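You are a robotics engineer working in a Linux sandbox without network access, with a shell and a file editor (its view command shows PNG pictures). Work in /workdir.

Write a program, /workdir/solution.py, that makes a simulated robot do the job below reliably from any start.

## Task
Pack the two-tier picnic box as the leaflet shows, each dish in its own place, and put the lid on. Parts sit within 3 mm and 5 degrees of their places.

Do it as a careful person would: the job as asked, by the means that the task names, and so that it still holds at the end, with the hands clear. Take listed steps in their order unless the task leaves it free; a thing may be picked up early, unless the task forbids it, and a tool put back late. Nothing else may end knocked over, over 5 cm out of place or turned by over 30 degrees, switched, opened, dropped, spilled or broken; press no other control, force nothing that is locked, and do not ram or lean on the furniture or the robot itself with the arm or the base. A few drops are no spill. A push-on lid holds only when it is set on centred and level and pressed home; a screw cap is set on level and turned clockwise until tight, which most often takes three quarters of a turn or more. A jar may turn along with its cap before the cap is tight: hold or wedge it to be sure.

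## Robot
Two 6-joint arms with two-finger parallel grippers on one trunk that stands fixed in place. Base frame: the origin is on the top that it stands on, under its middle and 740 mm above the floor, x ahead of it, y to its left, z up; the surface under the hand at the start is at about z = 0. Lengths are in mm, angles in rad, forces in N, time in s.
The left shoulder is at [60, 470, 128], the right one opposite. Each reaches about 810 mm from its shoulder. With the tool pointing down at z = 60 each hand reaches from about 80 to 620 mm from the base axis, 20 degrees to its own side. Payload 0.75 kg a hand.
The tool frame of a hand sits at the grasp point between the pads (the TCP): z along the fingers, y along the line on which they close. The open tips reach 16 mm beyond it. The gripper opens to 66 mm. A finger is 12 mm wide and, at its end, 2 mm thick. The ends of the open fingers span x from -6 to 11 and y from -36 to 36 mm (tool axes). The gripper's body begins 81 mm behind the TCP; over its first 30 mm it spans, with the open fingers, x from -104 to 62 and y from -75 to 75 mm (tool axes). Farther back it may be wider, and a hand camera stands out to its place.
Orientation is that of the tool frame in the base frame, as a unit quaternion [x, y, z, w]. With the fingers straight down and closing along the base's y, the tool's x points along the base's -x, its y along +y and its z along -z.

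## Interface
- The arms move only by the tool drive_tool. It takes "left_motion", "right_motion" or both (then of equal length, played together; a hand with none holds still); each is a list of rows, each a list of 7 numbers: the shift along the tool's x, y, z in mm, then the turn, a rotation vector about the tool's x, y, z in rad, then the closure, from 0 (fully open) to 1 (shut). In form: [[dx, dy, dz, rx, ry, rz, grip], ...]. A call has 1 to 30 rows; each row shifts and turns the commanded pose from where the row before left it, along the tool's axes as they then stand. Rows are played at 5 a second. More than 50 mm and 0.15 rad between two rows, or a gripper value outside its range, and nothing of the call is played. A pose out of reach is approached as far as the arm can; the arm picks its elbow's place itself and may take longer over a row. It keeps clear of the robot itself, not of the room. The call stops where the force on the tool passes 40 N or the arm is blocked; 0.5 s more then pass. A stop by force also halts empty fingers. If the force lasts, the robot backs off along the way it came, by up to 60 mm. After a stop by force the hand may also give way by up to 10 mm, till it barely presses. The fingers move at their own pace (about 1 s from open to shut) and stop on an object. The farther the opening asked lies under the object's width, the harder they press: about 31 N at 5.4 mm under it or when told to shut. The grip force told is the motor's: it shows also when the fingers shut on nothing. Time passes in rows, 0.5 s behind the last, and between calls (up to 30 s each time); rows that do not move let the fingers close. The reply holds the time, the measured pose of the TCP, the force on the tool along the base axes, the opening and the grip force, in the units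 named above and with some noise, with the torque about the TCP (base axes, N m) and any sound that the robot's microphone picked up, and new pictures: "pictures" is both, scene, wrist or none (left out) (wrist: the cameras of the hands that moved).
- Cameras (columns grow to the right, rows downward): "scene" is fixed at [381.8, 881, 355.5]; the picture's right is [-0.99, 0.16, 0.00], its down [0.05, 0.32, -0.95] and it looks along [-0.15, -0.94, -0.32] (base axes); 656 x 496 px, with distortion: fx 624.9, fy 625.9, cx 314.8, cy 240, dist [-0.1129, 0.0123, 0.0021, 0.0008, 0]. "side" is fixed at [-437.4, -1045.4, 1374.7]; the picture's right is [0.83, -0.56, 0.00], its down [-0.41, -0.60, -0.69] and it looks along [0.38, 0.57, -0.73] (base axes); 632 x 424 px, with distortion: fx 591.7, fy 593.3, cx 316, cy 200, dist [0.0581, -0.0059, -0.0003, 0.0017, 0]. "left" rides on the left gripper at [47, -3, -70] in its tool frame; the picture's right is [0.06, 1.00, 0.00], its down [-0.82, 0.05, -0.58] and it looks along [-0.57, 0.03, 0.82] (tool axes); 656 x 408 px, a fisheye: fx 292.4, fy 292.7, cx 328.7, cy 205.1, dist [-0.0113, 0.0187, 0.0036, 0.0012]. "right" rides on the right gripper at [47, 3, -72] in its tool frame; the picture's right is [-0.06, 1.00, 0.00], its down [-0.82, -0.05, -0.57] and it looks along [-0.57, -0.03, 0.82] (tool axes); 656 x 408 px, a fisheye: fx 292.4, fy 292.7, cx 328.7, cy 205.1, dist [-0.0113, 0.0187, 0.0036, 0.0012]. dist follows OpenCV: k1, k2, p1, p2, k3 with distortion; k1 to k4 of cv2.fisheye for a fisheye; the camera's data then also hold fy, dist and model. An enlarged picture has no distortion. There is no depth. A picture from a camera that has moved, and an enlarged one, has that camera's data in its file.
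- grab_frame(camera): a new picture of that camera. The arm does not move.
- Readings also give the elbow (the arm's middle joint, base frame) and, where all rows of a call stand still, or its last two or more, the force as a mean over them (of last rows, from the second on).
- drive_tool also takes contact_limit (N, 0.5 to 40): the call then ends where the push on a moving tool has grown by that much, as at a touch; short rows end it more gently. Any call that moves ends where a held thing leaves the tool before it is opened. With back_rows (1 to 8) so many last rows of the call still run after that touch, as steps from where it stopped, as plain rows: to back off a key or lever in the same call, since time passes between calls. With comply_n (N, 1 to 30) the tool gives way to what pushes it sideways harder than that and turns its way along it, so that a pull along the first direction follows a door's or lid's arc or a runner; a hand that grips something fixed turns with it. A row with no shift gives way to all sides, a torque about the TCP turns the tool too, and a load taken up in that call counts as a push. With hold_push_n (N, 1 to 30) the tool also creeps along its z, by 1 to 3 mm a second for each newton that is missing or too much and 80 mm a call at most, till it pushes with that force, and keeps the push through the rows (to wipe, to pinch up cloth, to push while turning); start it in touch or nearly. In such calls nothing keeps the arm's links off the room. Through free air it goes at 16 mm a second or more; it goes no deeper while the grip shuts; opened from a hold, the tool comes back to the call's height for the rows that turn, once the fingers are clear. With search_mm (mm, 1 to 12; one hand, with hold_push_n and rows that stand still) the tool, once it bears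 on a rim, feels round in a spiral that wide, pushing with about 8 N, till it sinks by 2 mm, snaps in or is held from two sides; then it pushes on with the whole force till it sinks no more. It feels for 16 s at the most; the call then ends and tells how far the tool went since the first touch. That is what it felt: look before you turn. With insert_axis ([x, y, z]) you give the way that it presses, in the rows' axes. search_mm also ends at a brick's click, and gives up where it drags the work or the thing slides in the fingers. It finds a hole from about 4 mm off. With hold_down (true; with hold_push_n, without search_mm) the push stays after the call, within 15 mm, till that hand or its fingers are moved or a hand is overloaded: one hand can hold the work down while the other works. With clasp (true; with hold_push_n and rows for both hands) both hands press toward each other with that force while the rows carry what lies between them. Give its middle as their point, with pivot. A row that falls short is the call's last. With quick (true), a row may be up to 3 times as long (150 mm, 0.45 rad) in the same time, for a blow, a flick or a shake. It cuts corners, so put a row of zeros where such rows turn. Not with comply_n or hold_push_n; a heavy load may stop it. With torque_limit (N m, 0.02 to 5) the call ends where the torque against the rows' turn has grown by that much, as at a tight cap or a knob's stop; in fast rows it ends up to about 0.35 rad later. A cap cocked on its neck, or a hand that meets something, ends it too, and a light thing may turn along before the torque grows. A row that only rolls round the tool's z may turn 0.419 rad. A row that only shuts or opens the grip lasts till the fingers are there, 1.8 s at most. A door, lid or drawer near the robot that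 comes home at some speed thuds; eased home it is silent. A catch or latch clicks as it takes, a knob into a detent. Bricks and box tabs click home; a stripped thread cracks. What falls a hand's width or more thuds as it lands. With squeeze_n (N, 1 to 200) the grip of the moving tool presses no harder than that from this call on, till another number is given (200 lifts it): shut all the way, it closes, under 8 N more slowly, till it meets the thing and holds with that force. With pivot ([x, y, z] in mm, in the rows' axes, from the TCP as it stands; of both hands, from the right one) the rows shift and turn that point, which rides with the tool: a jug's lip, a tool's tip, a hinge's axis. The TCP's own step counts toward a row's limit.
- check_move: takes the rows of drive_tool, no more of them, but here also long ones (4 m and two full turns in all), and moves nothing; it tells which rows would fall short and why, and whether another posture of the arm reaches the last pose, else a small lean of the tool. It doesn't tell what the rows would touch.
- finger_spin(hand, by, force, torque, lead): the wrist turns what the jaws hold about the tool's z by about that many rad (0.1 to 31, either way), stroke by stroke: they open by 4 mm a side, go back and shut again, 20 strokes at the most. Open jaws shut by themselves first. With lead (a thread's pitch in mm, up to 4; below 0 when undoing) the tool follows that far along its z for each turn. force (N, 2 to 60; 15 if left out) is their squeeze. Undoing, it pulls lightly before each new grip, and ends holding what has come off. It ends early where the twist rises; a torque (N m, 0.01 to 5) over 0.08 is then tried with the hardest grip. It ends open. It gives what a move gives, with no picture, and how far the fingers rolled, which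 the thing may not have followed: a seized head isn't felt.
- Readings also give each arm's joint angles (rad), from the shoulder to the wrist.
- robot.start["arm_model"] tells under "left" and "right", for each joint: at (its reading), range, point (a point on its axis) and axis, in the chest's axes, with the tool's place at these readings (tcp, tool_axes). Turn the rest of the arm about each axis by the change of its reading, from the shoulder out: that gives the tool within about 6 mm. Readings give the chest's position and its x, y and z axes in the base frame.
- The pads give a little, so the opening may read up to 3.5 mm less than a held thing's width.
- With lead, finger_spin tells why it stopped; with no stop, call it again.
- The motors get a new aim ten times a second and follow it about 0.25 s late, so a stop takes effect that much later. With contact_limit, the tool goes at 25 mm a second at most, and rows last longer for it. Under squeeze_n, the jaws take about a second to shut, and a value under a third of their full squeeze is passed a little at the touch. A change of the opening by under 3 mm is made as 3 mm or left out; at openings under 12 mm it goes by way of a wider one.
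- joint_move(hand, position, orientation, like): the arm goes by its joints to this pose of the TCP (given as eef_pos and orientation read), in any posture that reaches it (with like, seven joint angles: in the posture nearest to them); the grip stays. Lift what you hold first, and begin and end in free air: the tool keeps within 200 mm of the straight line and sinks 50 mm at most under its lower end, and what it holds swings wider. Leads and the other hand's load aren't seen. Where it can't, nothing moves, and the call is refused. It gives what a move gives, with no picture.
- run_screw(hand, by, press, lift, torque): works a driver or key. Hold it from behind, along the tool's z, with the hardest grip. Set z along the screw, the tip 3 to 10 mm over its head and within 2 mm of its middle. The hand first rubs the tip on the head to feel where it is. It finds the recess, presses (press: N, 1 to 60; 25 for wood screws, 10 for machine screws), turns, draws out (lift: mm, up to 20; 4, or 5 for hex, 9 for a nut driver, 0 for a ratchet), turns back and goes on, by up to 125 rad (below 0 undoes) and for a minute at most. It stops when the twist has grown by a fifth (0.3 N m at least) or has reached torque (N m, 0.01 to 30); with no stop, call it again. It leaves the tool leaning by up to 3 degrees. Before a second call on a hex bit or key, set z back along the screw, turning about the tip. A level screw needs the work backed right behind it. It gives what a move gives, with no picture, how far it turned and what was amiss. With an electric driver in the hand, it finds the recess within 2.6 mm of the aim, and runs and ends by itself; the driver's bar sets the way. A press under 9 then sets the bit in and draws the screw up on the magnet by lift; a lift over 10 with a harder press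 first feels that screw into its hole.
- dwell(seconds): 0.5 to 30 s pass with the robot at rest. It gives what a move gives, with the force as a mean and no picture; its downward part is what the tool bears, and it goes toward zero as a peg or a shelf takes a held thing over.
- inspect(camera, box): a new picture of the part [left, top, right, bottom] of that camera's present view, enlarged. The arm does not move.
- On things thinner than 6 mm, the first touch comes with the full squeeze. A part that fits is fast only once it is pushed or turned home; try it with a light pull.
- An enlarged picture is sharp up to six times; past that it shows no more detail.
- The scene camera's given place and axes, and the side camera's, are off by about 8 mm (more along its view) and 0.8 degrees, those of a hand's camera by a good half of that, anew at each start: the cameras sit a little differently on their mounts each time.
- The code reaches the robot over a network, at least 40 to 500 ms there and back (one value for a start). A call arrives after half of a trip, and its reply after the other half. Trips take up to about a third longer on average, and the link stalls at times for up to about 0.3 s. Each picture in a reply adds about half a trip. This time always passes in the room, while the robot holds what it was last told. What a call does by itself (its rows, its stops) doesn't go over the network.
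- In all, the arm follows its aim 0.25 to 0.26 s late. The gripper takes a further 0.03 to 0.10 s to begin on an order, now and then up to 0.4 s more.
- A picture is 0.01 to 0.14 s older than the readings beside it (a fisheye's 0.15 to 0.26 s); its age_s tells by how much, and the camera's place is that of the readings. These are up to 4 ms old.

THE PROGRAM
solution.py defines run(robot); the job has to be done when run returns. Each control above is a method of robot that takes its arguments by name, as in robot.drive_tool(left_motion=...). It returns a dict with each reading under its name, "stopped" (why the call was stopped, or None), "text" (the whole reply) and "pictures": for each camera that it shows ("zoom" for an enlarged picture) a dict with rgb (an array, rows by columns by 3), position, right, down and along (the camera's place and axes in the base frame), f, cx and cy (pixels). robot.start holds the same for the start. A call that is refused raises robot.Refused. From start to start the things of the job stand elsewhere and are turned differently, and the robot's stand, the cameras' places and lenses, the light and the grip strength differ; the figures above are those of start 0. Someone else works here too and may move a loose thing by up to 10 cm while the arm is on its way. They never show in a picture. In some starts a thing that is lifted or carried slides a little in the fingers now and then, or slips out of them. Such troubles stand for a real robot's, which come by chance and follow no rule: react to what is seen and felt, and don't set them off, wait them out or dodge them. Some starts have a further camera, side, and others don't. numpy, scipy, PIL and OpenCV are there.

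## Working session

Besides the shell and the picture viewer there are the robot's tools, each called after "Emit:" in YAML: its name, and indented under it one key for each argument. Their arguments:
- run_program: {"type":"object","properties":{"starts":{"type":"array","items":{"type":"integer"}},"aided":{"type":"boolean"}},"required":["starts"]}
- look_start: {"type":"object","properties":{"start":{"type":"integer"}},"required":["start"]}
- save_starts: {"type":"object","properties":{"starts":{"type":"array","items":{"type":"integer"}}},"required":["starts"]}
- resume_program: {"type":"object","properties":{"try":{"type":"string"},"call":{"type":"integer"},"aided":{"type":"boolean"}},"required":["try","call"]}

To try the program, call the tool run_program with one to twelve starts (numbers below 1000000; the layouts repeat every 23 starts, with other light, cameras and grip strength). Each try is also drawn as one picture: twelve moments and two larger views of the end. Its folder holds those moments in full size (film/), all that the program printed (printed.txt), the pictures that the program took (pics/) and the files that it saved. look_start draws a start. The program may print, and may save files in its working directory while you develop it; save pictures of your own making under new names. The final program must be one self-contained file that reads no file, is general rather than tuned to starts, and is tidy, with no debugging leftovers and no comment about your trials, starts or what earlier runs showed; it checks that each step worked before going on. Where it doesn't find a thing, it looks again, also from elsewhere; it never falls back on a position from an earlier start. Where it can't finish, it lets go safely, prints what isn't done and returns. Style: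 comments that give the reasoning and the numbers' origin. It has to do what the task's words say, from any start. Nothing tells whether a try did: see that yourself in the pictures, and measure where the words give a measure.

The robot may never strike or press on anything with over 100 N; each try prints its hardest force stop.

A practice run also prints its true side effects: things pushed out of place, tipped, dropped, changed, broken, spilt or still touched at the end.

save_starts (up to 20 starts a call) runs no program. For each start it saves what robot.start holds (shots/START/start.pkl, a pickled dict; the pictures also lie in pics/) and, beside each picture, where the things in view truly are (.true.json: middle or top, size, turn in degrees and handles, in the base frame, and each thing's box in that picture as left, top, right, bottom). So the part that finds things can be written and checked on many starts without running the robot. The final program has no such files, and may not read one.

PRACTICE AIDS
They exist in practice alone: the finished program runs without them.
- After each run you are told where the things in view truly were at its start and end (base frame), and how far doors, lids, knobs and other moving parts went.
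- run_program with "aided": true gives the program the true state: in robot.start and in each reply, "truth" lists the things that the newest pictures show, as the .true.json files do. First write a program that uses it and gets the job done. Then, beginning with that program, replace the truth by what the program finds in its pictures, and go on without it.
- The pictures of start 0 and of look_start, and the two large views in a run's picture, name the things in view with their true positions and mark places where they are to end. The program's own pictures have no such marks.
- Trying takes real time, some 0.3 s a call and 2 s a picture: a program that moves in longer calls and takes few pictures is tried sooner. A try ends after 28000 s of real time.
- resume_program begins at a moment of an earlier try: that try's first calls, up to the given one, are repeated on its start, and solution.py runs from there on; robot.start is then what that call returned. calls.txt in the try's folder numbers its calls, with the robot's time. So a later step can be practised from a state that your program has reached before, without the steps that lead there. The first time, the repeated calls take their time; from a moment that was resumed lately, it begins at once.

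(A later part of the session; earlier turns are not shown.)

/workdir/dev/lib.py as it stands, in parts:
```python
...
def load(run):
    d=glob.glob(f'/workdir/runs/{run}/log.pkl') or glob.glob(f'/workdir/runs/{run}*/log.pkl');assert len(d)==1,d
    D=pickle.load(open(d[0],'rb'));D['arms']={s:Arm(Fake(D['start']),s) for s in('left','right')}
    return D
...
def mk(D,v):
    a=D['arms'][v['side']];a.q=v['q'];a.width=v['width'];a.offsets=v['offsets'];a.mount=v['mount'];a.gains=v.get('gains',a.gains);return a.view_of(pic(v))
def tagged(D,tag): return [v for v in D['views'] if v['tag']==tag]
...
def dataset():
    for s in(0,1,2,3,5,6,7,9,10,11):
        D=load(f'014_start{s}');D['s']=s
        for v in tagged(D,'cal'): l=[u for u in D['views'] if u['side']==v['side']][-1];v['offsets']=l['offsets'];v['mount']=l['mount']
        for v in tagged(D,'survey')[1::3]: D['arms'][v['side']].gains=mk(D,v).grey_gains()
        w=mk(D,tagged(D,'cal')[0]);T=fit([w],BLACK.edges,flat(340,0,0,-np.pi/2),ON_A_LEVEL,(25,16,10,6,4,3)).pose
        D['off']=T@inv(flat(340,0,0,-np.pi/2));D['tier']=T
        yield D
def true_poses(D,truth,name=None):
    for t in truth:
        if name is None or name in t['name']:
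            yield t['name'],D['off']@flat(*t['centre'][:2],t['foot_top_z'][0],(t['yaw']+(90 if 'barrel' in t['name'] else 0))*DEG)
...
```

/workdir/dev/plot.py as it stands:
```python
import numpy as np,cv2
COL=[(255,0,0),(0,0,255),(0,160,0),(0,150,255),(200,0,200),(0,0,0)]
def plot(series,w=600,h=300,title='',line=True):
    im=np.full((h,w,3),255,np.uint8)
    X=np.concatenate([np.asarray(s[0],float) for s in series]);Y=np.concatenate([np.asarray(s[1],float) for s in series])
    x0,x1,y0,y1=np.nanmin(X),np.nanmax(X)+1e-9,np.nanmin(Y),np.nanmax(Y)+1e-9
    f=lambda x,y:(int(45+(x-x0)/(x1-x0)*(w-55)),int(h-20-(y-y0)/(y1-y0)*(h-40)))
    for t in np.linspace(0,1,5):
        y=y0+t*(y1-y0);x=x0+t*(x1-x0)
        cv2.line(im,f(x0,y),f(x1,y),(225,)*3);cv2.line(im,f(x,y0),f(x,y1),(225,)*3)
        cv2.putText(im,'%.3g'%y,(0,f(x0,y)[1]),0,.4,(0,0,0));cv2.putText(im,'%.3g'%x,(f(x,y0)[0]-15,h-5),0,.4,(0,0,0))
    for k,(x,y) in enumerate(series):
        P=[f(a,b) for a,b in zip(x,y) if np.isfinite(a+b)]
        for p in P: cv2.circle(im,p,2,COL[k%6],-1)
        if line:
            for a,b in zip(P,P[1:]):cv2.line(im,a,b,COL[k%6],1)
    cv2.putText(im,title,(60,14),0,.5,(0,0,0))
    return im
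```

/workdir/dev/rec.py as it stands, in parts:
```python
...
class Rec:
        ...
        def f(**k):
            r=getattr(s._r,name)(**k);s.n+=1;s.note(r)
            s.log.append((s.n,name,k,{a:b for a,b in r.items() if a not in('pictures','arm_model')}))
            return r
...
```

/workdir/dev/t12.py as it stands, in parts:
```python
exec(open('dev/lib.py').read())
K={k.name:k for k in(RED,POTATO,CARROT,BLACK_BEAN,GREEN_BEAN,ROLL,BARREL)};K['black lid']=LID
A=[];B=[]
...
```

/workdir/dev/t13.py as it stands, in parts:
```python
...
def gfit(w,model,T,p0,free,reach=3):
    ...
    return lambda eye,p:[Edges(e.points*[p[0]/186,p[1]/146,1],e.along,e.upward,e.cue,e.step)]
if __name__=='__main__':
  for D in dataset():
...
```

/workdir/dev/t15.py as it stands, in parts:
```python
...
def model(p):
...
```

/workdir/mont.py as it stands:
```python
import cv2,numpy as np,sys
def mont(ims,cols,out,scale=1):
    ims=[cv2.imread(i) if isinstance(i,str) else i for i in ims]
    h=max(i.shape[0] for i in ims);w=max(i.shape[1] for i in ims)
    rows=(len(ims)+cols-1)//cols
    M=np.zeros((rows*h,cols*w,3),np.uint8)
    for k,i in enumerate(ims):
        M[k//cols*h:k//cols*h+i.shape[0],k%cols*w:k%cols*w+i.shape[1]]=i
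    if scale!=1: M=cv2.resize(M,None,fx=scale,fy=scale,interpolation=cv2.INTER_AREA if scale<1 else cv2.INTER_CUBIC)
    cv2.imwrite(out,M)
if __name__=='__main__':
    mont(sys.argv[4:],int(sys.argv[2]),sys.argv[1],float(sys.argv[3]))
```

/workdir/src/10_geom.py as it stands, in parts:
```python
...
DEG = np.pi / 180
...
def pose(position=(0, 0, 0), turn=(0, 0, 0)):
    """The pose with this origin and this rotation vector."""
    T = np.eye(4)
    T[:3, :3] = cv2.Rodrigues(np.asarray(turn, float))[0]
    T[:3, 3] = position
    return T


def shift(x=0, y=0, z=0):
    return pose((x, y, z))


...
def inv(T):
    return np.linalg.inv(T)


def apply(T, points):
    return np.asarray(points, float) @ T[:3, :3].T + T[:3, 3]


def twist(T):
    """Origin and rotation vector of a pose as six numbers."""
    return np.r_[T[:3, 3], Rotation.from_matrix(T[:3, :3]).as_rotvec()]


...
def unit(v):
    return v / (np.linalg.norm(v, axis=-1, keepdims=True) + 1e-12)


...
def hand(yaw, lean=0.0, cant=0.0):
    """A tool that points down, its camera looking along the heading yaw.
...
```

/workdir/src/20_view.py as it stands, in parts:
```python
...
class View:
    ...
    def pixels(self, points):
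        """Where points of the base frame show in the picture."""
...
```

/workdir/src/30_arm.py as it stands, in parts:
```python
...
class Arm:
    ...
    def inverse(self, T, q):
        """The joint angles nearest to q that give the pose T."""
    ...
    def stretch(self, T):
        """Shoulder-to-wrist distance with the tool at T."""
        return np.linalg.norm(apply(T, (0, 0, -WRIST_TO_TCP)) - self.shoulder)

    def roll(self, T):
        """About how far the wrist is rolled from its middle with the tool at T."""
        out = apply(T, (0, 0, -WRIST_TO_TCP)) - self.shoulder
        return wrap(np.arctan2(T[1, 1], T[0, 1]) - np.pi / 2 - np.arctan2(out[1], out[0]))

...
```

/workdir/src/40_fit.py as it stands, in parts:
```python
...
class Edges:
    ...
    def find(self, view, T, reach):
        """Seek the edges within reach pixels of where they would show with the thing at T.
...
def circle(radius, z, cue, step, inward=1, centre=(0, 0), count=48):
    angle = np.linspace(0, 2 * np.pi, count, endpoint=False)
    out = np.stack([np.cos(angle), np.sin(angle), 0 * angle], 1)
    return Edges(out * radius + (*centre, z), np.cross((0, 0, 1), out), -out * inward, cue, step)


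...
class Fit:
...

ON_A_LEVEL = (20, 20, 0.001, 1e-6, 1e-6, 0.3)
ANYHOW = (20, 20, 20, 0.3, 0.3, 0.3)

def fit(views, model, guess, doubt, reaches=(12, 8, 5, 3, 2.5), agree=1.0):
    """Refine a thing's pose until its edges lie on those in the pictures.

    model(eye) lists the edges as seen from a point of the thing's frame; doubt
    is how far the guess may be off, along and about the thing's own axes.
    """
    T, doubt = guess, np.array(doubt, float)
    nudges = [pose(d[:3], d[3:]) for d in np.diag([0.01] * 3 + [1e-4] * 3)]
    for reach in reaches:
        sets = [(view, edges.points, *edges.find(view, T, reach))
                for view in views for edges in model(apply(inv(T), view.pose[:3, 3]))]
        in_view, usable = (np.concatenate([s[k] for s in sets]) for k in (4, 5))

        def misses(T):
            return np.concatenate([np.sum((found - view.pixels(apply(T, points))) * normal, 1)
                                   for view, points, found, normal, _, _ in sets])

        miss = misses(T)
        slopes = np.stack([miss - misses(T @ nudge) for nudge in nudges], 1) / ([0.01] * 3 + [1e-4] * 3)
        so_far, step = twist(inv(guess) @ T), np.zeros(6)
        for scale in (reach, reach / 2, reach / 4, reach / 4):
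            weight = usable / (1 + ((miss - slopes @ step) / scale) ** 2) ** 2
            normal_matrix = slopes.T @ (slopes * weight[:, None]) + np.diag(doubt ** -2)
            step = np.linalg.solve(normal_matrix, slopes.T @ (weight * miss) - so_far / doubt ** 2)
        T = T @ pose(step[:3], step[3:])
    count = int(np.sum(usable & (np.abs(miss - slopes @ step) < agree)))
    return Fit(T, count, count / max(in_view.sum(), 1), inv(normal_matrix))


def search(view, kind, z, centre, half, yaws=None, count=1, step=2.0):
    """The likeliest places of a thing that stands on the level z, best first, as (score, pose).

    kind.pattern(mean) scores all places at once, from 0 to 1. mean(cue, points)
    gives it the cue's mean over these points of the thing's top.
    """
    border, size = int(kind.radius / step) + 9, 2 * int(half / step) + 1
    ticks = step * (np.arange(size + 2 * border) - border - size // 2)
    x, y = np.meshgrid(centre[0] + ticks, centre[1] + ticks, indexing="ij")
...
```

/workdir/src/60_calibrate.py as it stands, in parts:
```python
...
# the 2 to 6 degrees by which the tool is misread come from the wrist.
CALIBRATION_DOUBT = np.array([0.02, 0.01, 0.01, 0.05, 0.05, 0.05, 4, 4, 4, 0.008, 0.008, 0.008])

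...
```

```bash
cd /workdir && python3 - <<'E'
p='/workdir/src/40_fit.py';s=open(p).read()
a=s.index('    T, doubt = guess');b=s.index('def search(')
s=s[:a]+'''    # A seventh unknown: blur makes bright parts look larger, by some tenths of a pixel.
    T, doubt = guess, np.r_[doubt, 0.3]
    sizes = [0.01] * 3 + [1e-4] * 3
    nudges = [pose(d[:3], d[3:]) for d in np.diag(sizes)]
    for reach in reaches:
        sets = [(view, edges.points, *edges.find(view, T, reach))
                for view in views for edges in model(apply(inv(T), view.pose[:3, 3]))]
        in_view, usable = (np.concatenate([s[k] for s in sets]) for k in (4, 5))

        def misses(T):
            return np.concatenate([np.sum((found - view.pixels(apply(T, points))) * normal, 1)
                                   for view, points, found, normal, _, _ in sets]) + BLOOM

        miss = misses(T)
        slopes = np.stack([(miss - misses(T @ nudge)) / size for nudge, size in zip(nudges, sizes)]
                          + [np.ones(len(miss))], 1)
        so_far, step = np.r_[twist(inv(guess) @ T), 0], np.zeros(7)
        for scale in np.maximum(reach / np.array([1, 2, 3, 3]), 1.5):
            weight = usable / (1 + ((miss - slopes @ step) / scale) ** 2) ** 2
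            normal_matrix = slopes.T @ (slopes * weight[:, None]) + np.diag(doubt ** -2)
            step = np.linalg.solve(normal_matrix, slopes.T @ (weight * miss) - so_far / doubt ** 2)
        T = T @ pose(step[:3], step[3:6])
    count = int(np.sum(usable & (np.abs(miss - slopes @ step) < agree)))
    return Fit(T, count, count / max(in_view.sum(), 1), inv(normal_matrix)[:6, :6])


'''+s[b:]
s=s.replace("agree=1.0","agree=1.3").replace("ON_A_LEVEL = (20, 20, 0.001, 1e-6, 1e-6, 0.3)","BLOOM = 0.3     # pixels\nON_A_LEVEL = (20, 20, 0.5, 1e-3, 1e-3, 0.3)")
open(p,'w').write(s)
p='/workdir/src/60_calibrate.py';s=open(p).read()
s=s.replace("4, 4, 4, 0.008","4, 4, 7, 0.008")
open(p,'w').write(s)
E
cat > dev/t16.py <<'E'
src=open('dev/t13.py').read();exec(src[:src.index("if __name__")])
R={}
for D in dataset():
    for k in(POTATO,CARROT,BLACK_BEAN,GREEN_BEAN,ROLL,BARREL,LID):
        name='black lid' if k is LID else k.name;v=tagged(D,name)[0];w=mk(D,v)
        g=min([g for n,g in true_poses(D,v['truth']) if n==name],key=lambda g:np.linalg.norm(g[:2,3]-w.pose[:2,3]))
        if isinstance(k,Cup): (G,p),r=gfit(w,lambda e,p:[circle(p[0],k.edge_height,k.cue,10)],g,[23.5],[0,1])
        elif k is ROLL: (G,p),r=gfit(w,lambda e,p:[circle(p[0],28,brightness,10)],g,[16.6],[0,1])
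        elif k is BARREL:
            def m(e,p):
                k.band=p[0];return k.edges(e)[:2]
            (G,p),r=gfit(w,m,g,[9],[0,5])
        else:
            # triangulate flower centres over views
            P=[]
            for c in LID.flowers:
                o=[];d=[]
                for v in [v]+tagged(D,'survey')[-1:]:
                    w=mk(D,v);f=fit([w],lambda e:[circle(5,14,darkness,10,count=24)],g@shift(c[0]*1.05,c[1]*1.05,0),ON_A_LEVEL,(8,5,3))
                    o.append(w.pose[:3,3]);d.append(unit(apply(f.pose,(0,0,14))-o[-1]))
                    if len(o)==1:P14=apply(inv(g),apply(f.pose,(0,0,14)))
                v=tagged(D,name)[0]
                M=[np.eye(3)-np.outer(x,x) for x in d];P.append(np.r_[P14[:2],np.linalg.solve(sum(M),sum(m@x for m,x in zip(M,o)))[2]])
            p=np.r_[(P[1]-P[0])[:2]/2,P[0][2],P[1][2]];r=0
        R.setdefault(name,[]).append([*p,r])
for k,a in R.items():print(k,np.median(a,0),np.std(a,0))
E
python3 dev/t16.py
```

```text
potato salad cup [23.96  0.22] [0.08 0.03]
carrot salad cup [23.89  0.23] [0.11 0.05]
black bean cup [24.7   0.61] [0.06 0.06]
green bean cup [23.93  0.18] [0.09 0.03]
sushi roll [16.76  0.1 ] [0.14 0.04]
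rice barrel [8.91 0.12] [0.07 0.03]
black lid [ 51.96 -32.01  20.54  18.12   0.  ] [0.22 0.31 5.36 5.26 0.  ]
```

```bash
cd /workdir && cat > dev/t17.py <<'E'
exec(open('dev/lib.py').read())
D=load('013');a=D['arms']['right'];print(a.limits.T,a.zero,a.points,a.axes,sep='\n')
for P,h,l in[((78,-321,30),80,0),((78,-321,30),80,20),((78,-321,130),80,0),((78,-321,30),30,20),((78,-321,30),0,0),((130,-300,260),0,-15),((100,-370,30),60,0),((375,46,40),30,25),((300,-270,30),200,25)]:
    T=shift(*P)@hand(h*DEG,l*DEG)
    try:print(P,h,l,a.inverse(T,a.zero),round(a.stretch(T)),round(a.roll(T),2))
    except Trouble as e:print(P,h,l,e)
print([l[3]['text'] for l in D['log'] if l[1]=='drive_tool'][-1])
E
python3 dev/t17.py
```

```text
[[-3.05 -1.82  0.03 -3.05 -1.83 -3.05]
 [ 3.05  1.22  3.11  3.05  2.2   3.05]]
[1.07 0.41 0.93 0.   1.82 1.07]
[[  60.  -470.    80. ]
 [  60.  -470.   128. ]
 [ 143.9 -317.3  379.4]
 [ 237.6 -146.6  425.3]
 [ 284.4  -61.3  448.2]
 [ 283.6  -62.7  343.5]]
[[ 0.    0.    1.  ]
 [-0.88  0.48  0.  ]
 [-0.88  0.48  0.  ]
 [ 0.47  0.85  0.23]
 [-0.88  0.48  0.  ]
 [-0.01 -0.01 -1.  ]]
(78, -321, 30) 80 0 [ 1.45 -0.46  2.73 -0.    0.87  0.05] 181 -0.05
(78, -321, 30) 80 20 [ 1.5  -0.78  2.93 -0.06  0.64  0.14] 121 -0.1
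(78, -321, 130) 80 0 [ 1.45 -0.68  2.48  0.    1.34  0.05] 251 -0.05
(78, -321, 30) 30 20 [ 1.91 -0.54  2.83 -0.47  0.84  1.7 ] 151 -1.39
(78, -321, 30) 0 0 [ 1.45 -0.46  2.73  0.    0.87  1.45] 181 -1.45
(130, -300, 260) 0 -15 [ 0.95 -0.49  1.95  0.22  1.83  0.99] 386 -0.95
(100, -370, 30) 60 0 [ 1.19 -0.67  2.84  0.    0.97  0.14] 148 -0.14
(375, 46, 40) 30 25 [ 1.1   0.74  1.14 -0.29  0.92  0.71] 540 -0.58
(300, -270, 30) 200 25 [0.62 0.33 1.89 0.12 1.34 3.36] 402 2.87
time: 160.4
left_eef_pos: [235.9, 402.4, 285.6]
left_orientation: [0.006, 1.0, 0.002, 0.023]
left_wrist_force: [-3.0, 0.2, -2.7]
left_mean force: [-2.53, 1.08, -3.75]
left_moment: [-0.09, -0.08, -0.01]
left_gripper_width: 66.0
left_gripper_force: 0.0
left_joint angles: [0.389, -0.565, 0.0, 1.895, -0.021, 1.773, 0.372]
left_elbow: [-42.2, 511.9, 413.1]
right_eef_pos: [270.7, -11.1, 150.5]
right_orientation: [-0.397, 0.917, 0.036, -0.006]
right_wrist_force: [-2.0, -2.6, -0.3]
right_mean force: [-1.63, -3.12, -0.54]
right_moment: [-0.02, -0.05, -0.01]
right_gripper_width: 4.0
right_gripper_force: 0.0
right_joint angles: [1.115, 0.506, 0.0, 1.103, 0.063, 1.496, 0.295]
right_elbow: [146.9, -292.2, 361.1]
right joints allow a turn about the tool's z of: [2.618, -3.316]
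chest position: [-0.1, -0.3, 127.9]
chest axes: [[1.0, 0.0, 0.0], [0.0, 1.0, 0.0], [0.0, 0.0, 1.0]]
```

```bash
cd /workdir && ls -la . src dev && cat build.sh && cat src/10_geom.py src/20_view.py src/30_arm.py
```

```text
.:
total 80
drwxr-xr-x 10 agent agent  4096 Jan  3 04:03 .
drwxr-xr-x 22 root  root   4096 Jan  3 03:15 ..
drwxr-xr-x  2 agent agent  4096 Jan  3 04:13 __pycache__
-rwxr-xr-x  1 agent agent   117 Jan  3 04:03 build.sh
drwxr-xr-x  2 agent agent  4096 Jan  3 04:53 dev
-rw-r--r--  1 agent agent   606 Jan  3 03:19 mont.py
drwxr-xr-x  2 agent agent  4096 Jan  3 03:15 pics
drwxr-xr-x 26 agent agent  4096 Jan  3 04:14 runs
drwxr-xr-x 25 agent agent  4096 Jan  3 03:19 shots
-rw-r--r--  1 agent agent 30428 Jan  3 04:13 solution.py
drwxr-xr-x  2 agent agent  4096 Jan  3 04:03 src
drwxr-xr-x  3 agent agent  4096 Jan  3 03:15 start0
drwxr-xr-x  2 agent agent  4096 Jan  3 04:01 v

dev:
total 220
drwxr-xr-x  2 agent agent  4096 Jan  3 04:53 .
drwxr-xr-x 10 agent agent  4096 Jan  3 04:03 ..
-rw-r--r--  1 agent agent  1970 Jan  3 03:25 base.py
-rw-r--r--  1 agent agent  1639 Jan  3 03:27 cam.py
-rw-r--r--  1 agent agent   356 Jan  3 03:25 e1.py
-rw-r--r--  1 agent agent  1826 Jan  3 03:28 e2.py
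-rw-r--r--  1 agent agent   764 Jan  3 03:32 e3.py
-rw-r--r--  1 agent agent  1122 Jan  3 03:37 e4.py
-rw-r--r--  1 agent agent  2460 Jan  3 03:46 e5.py
-rw-r--r--  1 agent agent  1285 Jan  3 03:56 e6.py
-rw-r--r--  1 agent agent  1717 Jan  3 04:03 e7.py
-rw-r--r--  1 agent agent  1645 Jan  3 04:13 e8.py
-rw-r--r--  1 agent agent  1903 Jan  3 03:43 errfit.py
-rw-r--r--  1 agent agent  1991 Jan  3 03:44 errfit2.py
-rw-r--r--  1 agent agent  4036 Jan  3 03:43 fit0.py
-rw-r--r--  1 agent agent  1341 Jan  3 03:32 kin.py
-rw-r--r--  1 agent agent  1282 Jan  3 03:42 lagfit.py
-rw-r--r--  1 agent agent  2476 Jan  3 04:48 lib.py
-rw-r--r--  1 agent agent  1022 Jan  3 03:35 plot.py
-rw-r--r--  1 agent agent  1572 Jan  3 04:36 rec.py
-rw-r--r--  1 agent agent   305 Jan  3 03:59 t1.py
-rw-r--r--  1 agent agent  1784 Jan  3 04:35 t10.py
-rw-r--r--  1 agent agent  1972 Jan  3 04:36 t11.py
-rw-r--r--  1 agent agent   668 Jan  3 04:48 t12.py
-rw-r--r--  1 agent agent  1440 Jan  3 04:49 t13.py
-rw-r--r--  1 agent agent  1782 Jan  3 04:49 t14.py
-rw-r--r--  1 agent agent  1682 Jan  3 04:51 t15.py
-rw-r--r--  1 agent agent  1532 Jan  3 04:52 t16.py
-rw-r--r--  1 agent agent   540 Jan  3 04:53 t17.py
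-rw-r--r--  1 agent agent   411 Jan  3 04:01 t2.py
-rw-r--r--  1 agent agent  2021 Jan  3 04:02 t3.py
-rw-r--r--  1 agent agent   973 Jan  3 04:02 t4.py
-rw-r--r--  1 agent agent   582 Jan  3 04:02 t5.py
-rw-r--r--  1 agent agent   262 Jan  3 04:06 t6.py
-rw-r--r--  1 agent agent  2729 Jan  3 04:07 t7.py
-rw-r--r--  1 agent agent  2078 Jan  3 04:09 t8.py
-rw-r--r--  1 agent agent   524 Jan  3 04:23 t9.py
-rw-r--r--  1 agent agent 73197 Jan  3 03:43 tierfits.pkl

src:
total 56
drwxr-xr-x  2 agent agent 4096 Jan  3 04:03 .
drwxr-xr-x 10 agent agent 4096 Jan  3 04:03 ..
-rw-r--r--  1 agent agent 2105 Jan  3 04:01 10_geom.py
-rw-r--r--  1 agent agent 4967 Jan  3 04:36 20_view.py
-rw-r--r--  1 agent agent 9950 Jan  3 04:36 30_arm.py
-rw-r--r--  1 agent agent 7804 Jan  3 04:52 40_fit.py
-rw-r--r--  1 agent agent 9114 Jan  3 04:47 50_things.py
-rw-r--r--  1 agent agent 3338 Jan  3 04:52 60_calibrate.py
#!/bin/sh
cd /workdir
cat src/[1-9]*.py "$@" > solution.py && python3 -m py_compile solution.py && wc -l solution.py
from dataclasses import dataclass

import cv2
import numpy as np
from scipy.ndimage import map_coordinates
from scipy.optimize import least_squares
from scipy.spatial.transform import Rotation

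DEG = np.pi / 180


class Trouble(Exception):
    """A step did not come out as intended; the message says how."""


# ---------------------------------------------------------------------------
# Poses are 4 x 4 matrices; lengths are in mm, angles in rad.
# ---------------------------------------------------------------------------

def pose(position=(0, 0, 0), turn=(0, 0, 0)):
    """The pose with this origin and this rotation vector."""
    T = np.eye(4)
    T[:3, :3] = cv2.Rodrigues(np.asarray(turn, float))[0]
    T[:3, 3] = position
    return T


def shift(x=0, y=0, z=0):
    return pose((x, y, z))


def spin(yaw):
    return pose(turn=(0, 0, yaw))


def flat(x, y, z, yaw):
    return pose((x, y, z), (0, 0, yaw))


def inv(T):
    return np.linalg.inv(T)


def apply(T, points):
    return np.asarray(points, float) @ T[:3, :3].T + T[:3, 3]


def twist(T):
    """Origin and rotation vector of a pose as six numbers."""
    return np.r_[T[:3, 3], Rotation.from_matrix(T[:3, :3]).as_rotvec()]


def yaw_of(T):
    return np.arctan2(T[1, 0], T[0, 0])


def tilt_of(T):
    return np.arccos(np.clip(T[2, 2], -1, 1))


def levelled(T, z):
    return flat(T[0, 3], T[1, 3], z, yaw_of(T))


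def wrap(angle, period=2 * np.pi):
    return (angle + period / 2) % period - period / 2


def unit(v):
    return v / (np.linalg.norm(v, axis=-1, keepdims=True) + 1e-12)


def between(A, B, share):
    """The pose that lies this share of the straight way from A to B."""
    step = twist(inv(A) @ B) * share
    return A @ pose(step[:3], step[3:])


def hand(yaw, lean=0.0, cant=0.0):
    """A tool that points down, its camera looking along the heading yaw.

    lean swings the fingertips forward about the line on which they close;
    cant swings them to the left of the heading.
    """
    return (spin(yaw) @ pose(turn=(0, np.pi, 0)) @ pose(turn=(0, -lean, 0))
            @ pose(turn=(-cant, 0, 0)))


# ---------------------------------------------------------------------------
# Pictures
# ---------------------------------------------------------------------------

def stated_pose(picture):
    """A camera's pose as the robot states it, from the motors' readings."""
    axes = np.array([picture["right"], picture["down"], picture["along"]], float).T
    u, _, vt = np.linalg.svd(axes)
    T = shift(*picture["position"])
    T[:3, :3] = u @ vt
    return T


class View:
    """One picture of a hand camera, with the camera's calibrated pose."""

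    def __init__(self, picture, camera_pose, gains):
        # What was blown out to white has to stay white under the gains.
        balanced = np.minimum(picture["rgb"] * gains, 255 * gains.min())
        self.rgb = cv2.GaussianBlur(balanced.astype(np.float32), (0, 0), 0.7)
        self.pose = camera_pose
        self.cues = {}
        self.focal = np.array([picture["f"], picture.get("fy", picture["f"])])
        self.centre = np.array([picture["cx"], picture["cy"]])
        self.fisheye = picture["dist"][:4] if picture.get("model") == "fisheye" else None
        self.blind = np.zeros(self.rgb.shape[:2], np.uint8)
        if self.fisheye is not None:
            # The lens lights a circle as wide as the picture.
            rows, cols = np.indices(self.blind.shape)
            self.blind[np.hypot(cols - self.centre[0], rows - self.centre[1]) > 312] = 1

    def cue(self, function):
        """An image computed from the picture's colours, kept for further use."""
        if function not in self.cues:
            self.cues[function] = function(*np.moveaxis(self.rgb, -1, 0))
        return self.cues[function]

    def _bend(self, theta):
        return 1 + sum(k * theta ** (2 * i + 2) for i, k in enumerate(self.fisheye))

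    def pixels(self, points):
        """Where points of the base frame show in the picture."""
        c = (np.asarray(points, float) - self.pose[:3, 3]) @ self.pose[:3, :3]
        if self.fisheye is None:
            scale = 1 / np.maximum(c[..., 2], 1e-3)
        else:
            r = np.hypot(c[..., 0], c[..., 1]) + 1e-9
            theta = np.arctan2(r, c[..., 2])
            scale = theta * self._bend(np.minimum(theta, 1.3)) / r
        return self.centre + self.focal * c[..., :2] * scale[..., None]

    def rays(self, pixels):
        """The directions, in the base frame, in which these pixels look."""
        xy = (np.asarray(pixels, float) - self.centre) / self.focal
        depth = np.ones(xy.shape[:-1])
        if self.fisheye is not None:
            bent = np.linalg.norm(xy, axis=-1) + 1e-9
            theta = bent
            for _ in range(6):
                theta = bent / self._bend(theta)
            depth = bent / np.tan(theta)
        return unit(np.concatenate([xy, depth[..., None]], -1)) @ self.pose[:3, :3].T

    def on_level(self, pixels, z):
        """The points at height z that show at these pixels."""
        d = self.rays(pixels)
        return self.pose[:3, 3] + d * ((z - self.pose[2, 3]) / d[..., 2])[..., None]

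    def sample(self, image, pixels):
        return map_coordinates(image, [pixels[..., 1], pixels[..., 0]], order=1, mode="nearest")

    def sees(self, pixels):
        """Which of these pixels lie in the picture and are not covered."""
        h, w = self.blind.shape
        u, v = np.rint(pixels[..., 0]).astype(int), np.rint(pixels[..., 1]).astype(int)
        inside = (u >= 2) & (u < w - 2) & (v >= 2) & (v < h - 2)
        return inside & (self.blind[np.clip(v, 0, h - 1), np.clip(u, 0, w - 1)] == 0)

    def cover(self, points, margin=4):
        """Mark what a convex body with these corners hides, plus a margin in pixels."""
        # The fisheye bends straight lines, so points along all chords are drawn.
        share = np.linspace(0, 1, 7)[:, None, None, None]
        chords = (points[:, None] * share + points[None] * (1 - share)).reshape(-1, 3)
        chords = chords[(chords - self.pose[:3, 3]) @ self.pose[:3, 2] > 3]
        if len(chords) > 2:
            hull = cv2.convexHull(np.clip(self.pixels(chords), -3000, 3000).astype(np.int32))
            cv2.fillConvexPoly(self.blind, hull, 1)
            cv2.polylines(self.blind, [hull], True, 1, 2 * margin + 1)

    def plan(self, z, centre, half, step):
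        """A square grid on the level z: the pixels at which it shows, and its x and y."""
        ticks = np.arange(-half, half + step / 2, step)
        x, y = np.meshgrid(centre[0] + ticks, centre[1] + ticks, indexing="ij")
        return self.pixels(np.stack([x, y, np.full_like(x, z)], -1)), x, y

    def grey_gains(self):
        """Gains that take out the colour cast, judged by what is nearly grey, as the table is."""
        colours = self.rgb[self.blind == 0]
        low, high = colours.min(1), colours.max(1)
        greys = colours[(low > 50) & (low > 0.7 * high) & (high < 0.96 * colours.max())]
        return np.median(greys.mean(1, keepdims=True) / greys, 0)

# ---------------------------------------------------------------------------
# Arms
# ---------------------------------------------------------------------------

JOINTS = [0, 1, 3, 4, 5, 6]     # the third of the seven listed joints is rigid
# The two links add up to 606 mm; the robot calls the arm stretched near 602.
REACH = 594.0
WRIST_TO_TCP = 199.7

# A finger is a wedge. Per cross-section, measured in the other hand's pictures:
# z, least x, greatest x and thickness, in the tool's frame.
FINGER_SECTIONS = np.array([(16, -1.5, 9.5, 2), (-36, -22, 21, 25.5), (-47, -28, 29, 28), (-60, -26, 26, 28)])
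FINGER = np.array([(x, y, z) for z, *xs, thick in FINGER_SECTIONS for x in xs for y in (0, thick)])
PAD_X = 3.5     # the pads' middle lies this far toward the camera from the TCP


def fingers(opening):
    """The corners of both fingers in the tool's frame."""
    return [(FINGER + (0, opening / 2, 0)) * (1, side, 1) for side in (-1, 1)]


class Arm:
    """One arm: its true pose, and moves that make up for the joints' friction."""

    def __init__(self, robot, side):
        self.robot, self.side = robot, side
        self.sign = 1 if side == "left" else -1
        model = robot.start["arm_model"][side]
        chest = np.array([0, 0, round(robot.start["chest position"][2])])
        self.zero = np.array(model["at"])[JOINTS]
        self.limits = np.array(model["range"])[JOINTS]
        self.points = np.array(model["point"])[JOINTS] + chest
        self.axes = unit(np.array(model["axis"])[JOINTS])
        self.tool_at_zero = shift(*(model["tcp"] + chest))
        self.tool_at_zero[:3, :3] = Rotation.from_matrix(np.array(model["tool_axes"]).T).as_matrix()
        self.shoulder = self.points[1]
        # What calibration finds: true minus read joint angles, and how the
        # camera truly sits against its stated place.
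        self.offsets = np.zeros(6)
        self.mount = np.eye(4)
        self.gains = np.ones(3)
        self.closure = 0.0
        self.direction = np.zeros(6)    # which way each joint moved last
        self.drift = np.zeros(6)        # the part of its lag that lag() does not foresee
        self.take_in(robot.start)
        self.command = self.read

    # -- kinematics ---------------------------------------------------------

    def forward(self, q):
        """The tool's pose at the joint angles q, and its Jacobian."""
        T, axes, points = np.eye(4), [], []
        for axis, point, angle in zip(self.axes, self.points, q - self.zero):
            axes.append(T[:3, :3] @ axis)
            points.append(apply(T, point))
            joint = pose(turn=axis * angle)
            joint[:3, 3] = point - joint[:3, :3] @ point
            T = T @ joint
        T = T @ self.tool_at_zero
        axes = np.array(axes)
        return T, np.vstack([np.cross(axes, T[:3, 3] - np.array(points)).T, axes.T])

    def inverse(self, T, q):
        """The joint angles nearest to q that give the pose T."""
        for _ in range(40):
            now, jacobian = self.forward(q)
            error = np.r_[T[:3, 3] - now[:3, 3], twist(T @ inv(now))[3:]]
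            if np.abs(error[:3]).max() < 0.01 and np.abs(error[3:]).max() < 5e-5:
                return q
            step = np.linalg.solve(jacobian, error)
            q = q + step * min(1, 0.3 / np.abs(step).max())
        raise Trouble(f"the {self.side} arm cannot reach {T[:3, 3].round()}")

    def stretch(self, T):
        """Shoulder-to-wrist distance with the tool at T."""
        return np.linalg.norm(apply(T, (0, 0, -WRIST_TO_TCP)) - self.shoulder)

    def roll(self, T):
        """About how far the wrist is rolled from its middle with the tool at T."""
        out = apply(T, (0, 0, -WRIST_TO_TCP)) - self.shoulder
        return wrap(np.arctan2(T[1, 1], T[0, 1]) - np.pi / 2 - np.arctan2(out[1], out[0]))

    def reaches(self, T, spare=0.0):
        return 190 < self.stretch(T) < REACH - spare and abs(self.roll(T)) < 2.7

    def take_in(self, reply):
        self.reply = reply
        self.read = shift(*reply[self.side + "_eef_pos"])
        self.read[:3, :3] = Rotation.from_quat(reply[self.side + "_orientation"]).as_matrix()
        # The pose is stated more finely than the joint angles are.
        self.q = self.inverse(self.read, np.array(reply[self.side + "_joint angles"])[JOINTS])
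        self.width = reply[self.side + "_gripper_width"]

    @property
    def tool(self):
        """Where the tool truly is."""
        return self.forward(self.q + self.offsets)[0]

    def true_camera(self, q, stated, offsets, mount):
        return self.forward(q + offsets)[0] @ inv(self.forward(q)[0]) @ stated @ mount

    # -- moving -------------------------------------------------------------

    def lag(self, q, direction):
        """How far each joint's command lies from where the joint comes to rest.

        Measured on moves through free air: a joint sticks within a band about
        its command, which at the shoulder grows with the arm's lever.
        """
        wrist = apply(self.forward(q)[0], (0, 0, -WRIST_TO_TCP))
        lever = np.linalg.norm((wrist - self.shoulder)[:2])
        middle = np.array([0, -0.048 * lever, -10, 0, 0, 0])
        band = np.array([2, 0.042 * lever, 7, 2.5, 2.5, 2.5])
        return (middle + direction * band) / 1000

    def call(self, name, **arguments):
        self.take_in(getattr(self.robot, name)(**arguments))
        return self.reply

    def synchronise(self, T):
        """Go to T by the joints: this sets the commanded pose, to which rows add up."""
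        self.call("joint_move", hand=self.side, position=T[:3, 3].tolist(),
                  orientation=Rotation.from_matrix(T[:3, :3]).as_quat().tolist())
        self.command = T

    def play(self, commands, rest=0, **options):
        """Drive through these commanded poses, one row each where the limits allow."""
        rows = []
        for target in commands:
            step = twist(inv(self.command) @ target)
            count = int(max(np.linalg.norm(step[:3]) / 49, np.linalg.norm(step[3:]) / 0.147)) + 1
            start = self.command
            for i in range(count):
                end = between(start, target, (i + 1) / count)
                rows.append([*twist(inv(self.command) @ end).tolist(), self.closure])
                self.command = end
        rows += [[0.0] * 6 + [self.closure]] * rest
        for first in range(0, len(rows), 30):
            reply = self.call("drive_tool", **{self.side + "_motion": rows[first:first + 30]}, **options)
            if reply["stopped"] or "short by" in reply["text"]:
                if "commanded pose is now the measured one" in (reply["stopped"] or ""):
                    self.command = self.read
                else:
                    self.synchronise(self.read)
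                self.direction[:] = 0
                raise Trouble(f"the {self.side} arm was stopped: {reply['stopped'] or 'out of reach'}")

    def move(self, *goals, pace=25.0, rest=1, free=True, start=None, **options):
        """Move the true tool along straight lines through the goals, pace mm a row.

        With free=False the tool may bear on something, so what it falls short
        by is not taken for friction.
        """
        here = self.tool if start is None else start
        path = []
        for goal in goals:
            step = twist(inv(here) @ goal)
            count = int(max(np.linalg.norm(step[:3]), 250 * np.linalg.norm(step[3:])) / pace) + 1
            path += [between(here, goal, (i + 1) / count) for i in range(count)]
            here = goal
        q = self.q if start is None else self.inverse(start, self.q + self.offsets) - self.offsets
        turned_at, direction, commands = q.copy(), self.direction.copy(), []
        for T in path:
            q = self.inverse(T, q + self.offsets) - self.offsets
            if np.any(q < self.limits[:, 0] + 0.05) or np.any(q > self.limits[:, 1] - 0.05):
                raise Trouble(f"a joint of the {self.side} arm would meet its limit")
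            # A joint is sent across its band only for more than the readings' grain.
            moved = np.abs(q - turned_at) > 0.0006
            direction[moved] = np.sign(q - turned_at)[moved]
            turned_at[moved] = q[moved]
            commands.append(self.forward(q + self.lag(q, direction) + self.drift)[0])
        self.direction = direction
        self.play(commands, rest, **options)
        if free:
            self.drift = self.inverse(self.command, q) - self.q - self.lag(self.q, direction)

    def miss(self, goal, point=(0, 0, 0)):
        """How far a point of the tool is off sideways and in height, and the angle off."""
        error = apply(goal, point) - apply(self.tool, point)
        return np.hypot(*error[:2]), abs(error[2]), np.linalg.norm(twist(inv(self.tool) @ goal)[3:])

    def settle(self, goal, side=0.5, height=1.5, angle=0.4 * DEG, tries=6):
        """Correct the tool's pose until the readings put it that near to the goal."""
        for _ in range(tries):
            if np.all(np.array(self.miss(goal)) < (side, height, angle)):
                return True
            self.move(goal)
        return False

    def grip(self, opening, force=None):
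        """Set the fingers to an opening in mm; 0 shuts them with this force."""
        self.closure = float(np.clip(1 - opening / 66, 0, 1))
        self.play([], rest=4, **({} if force is None else {"squeeze_n": force}))

    def look(self):
        picture = self.robot.grab_frame(camera=self.side)["pictures"][self.side]
        return self.view_of(picture)

    def view_of(self, picture):
        stated = stated_pose(picture)
        view = View(picture, self.true_camera(self.q, stated, self.offsets, self.mount), self.gains)
        view.q, view.stated, view.tool = self.q, stated, self.tool
        for finger in fingers(self.width):
            view.cover(apply(self.tool, finger), 7)
        return view
```

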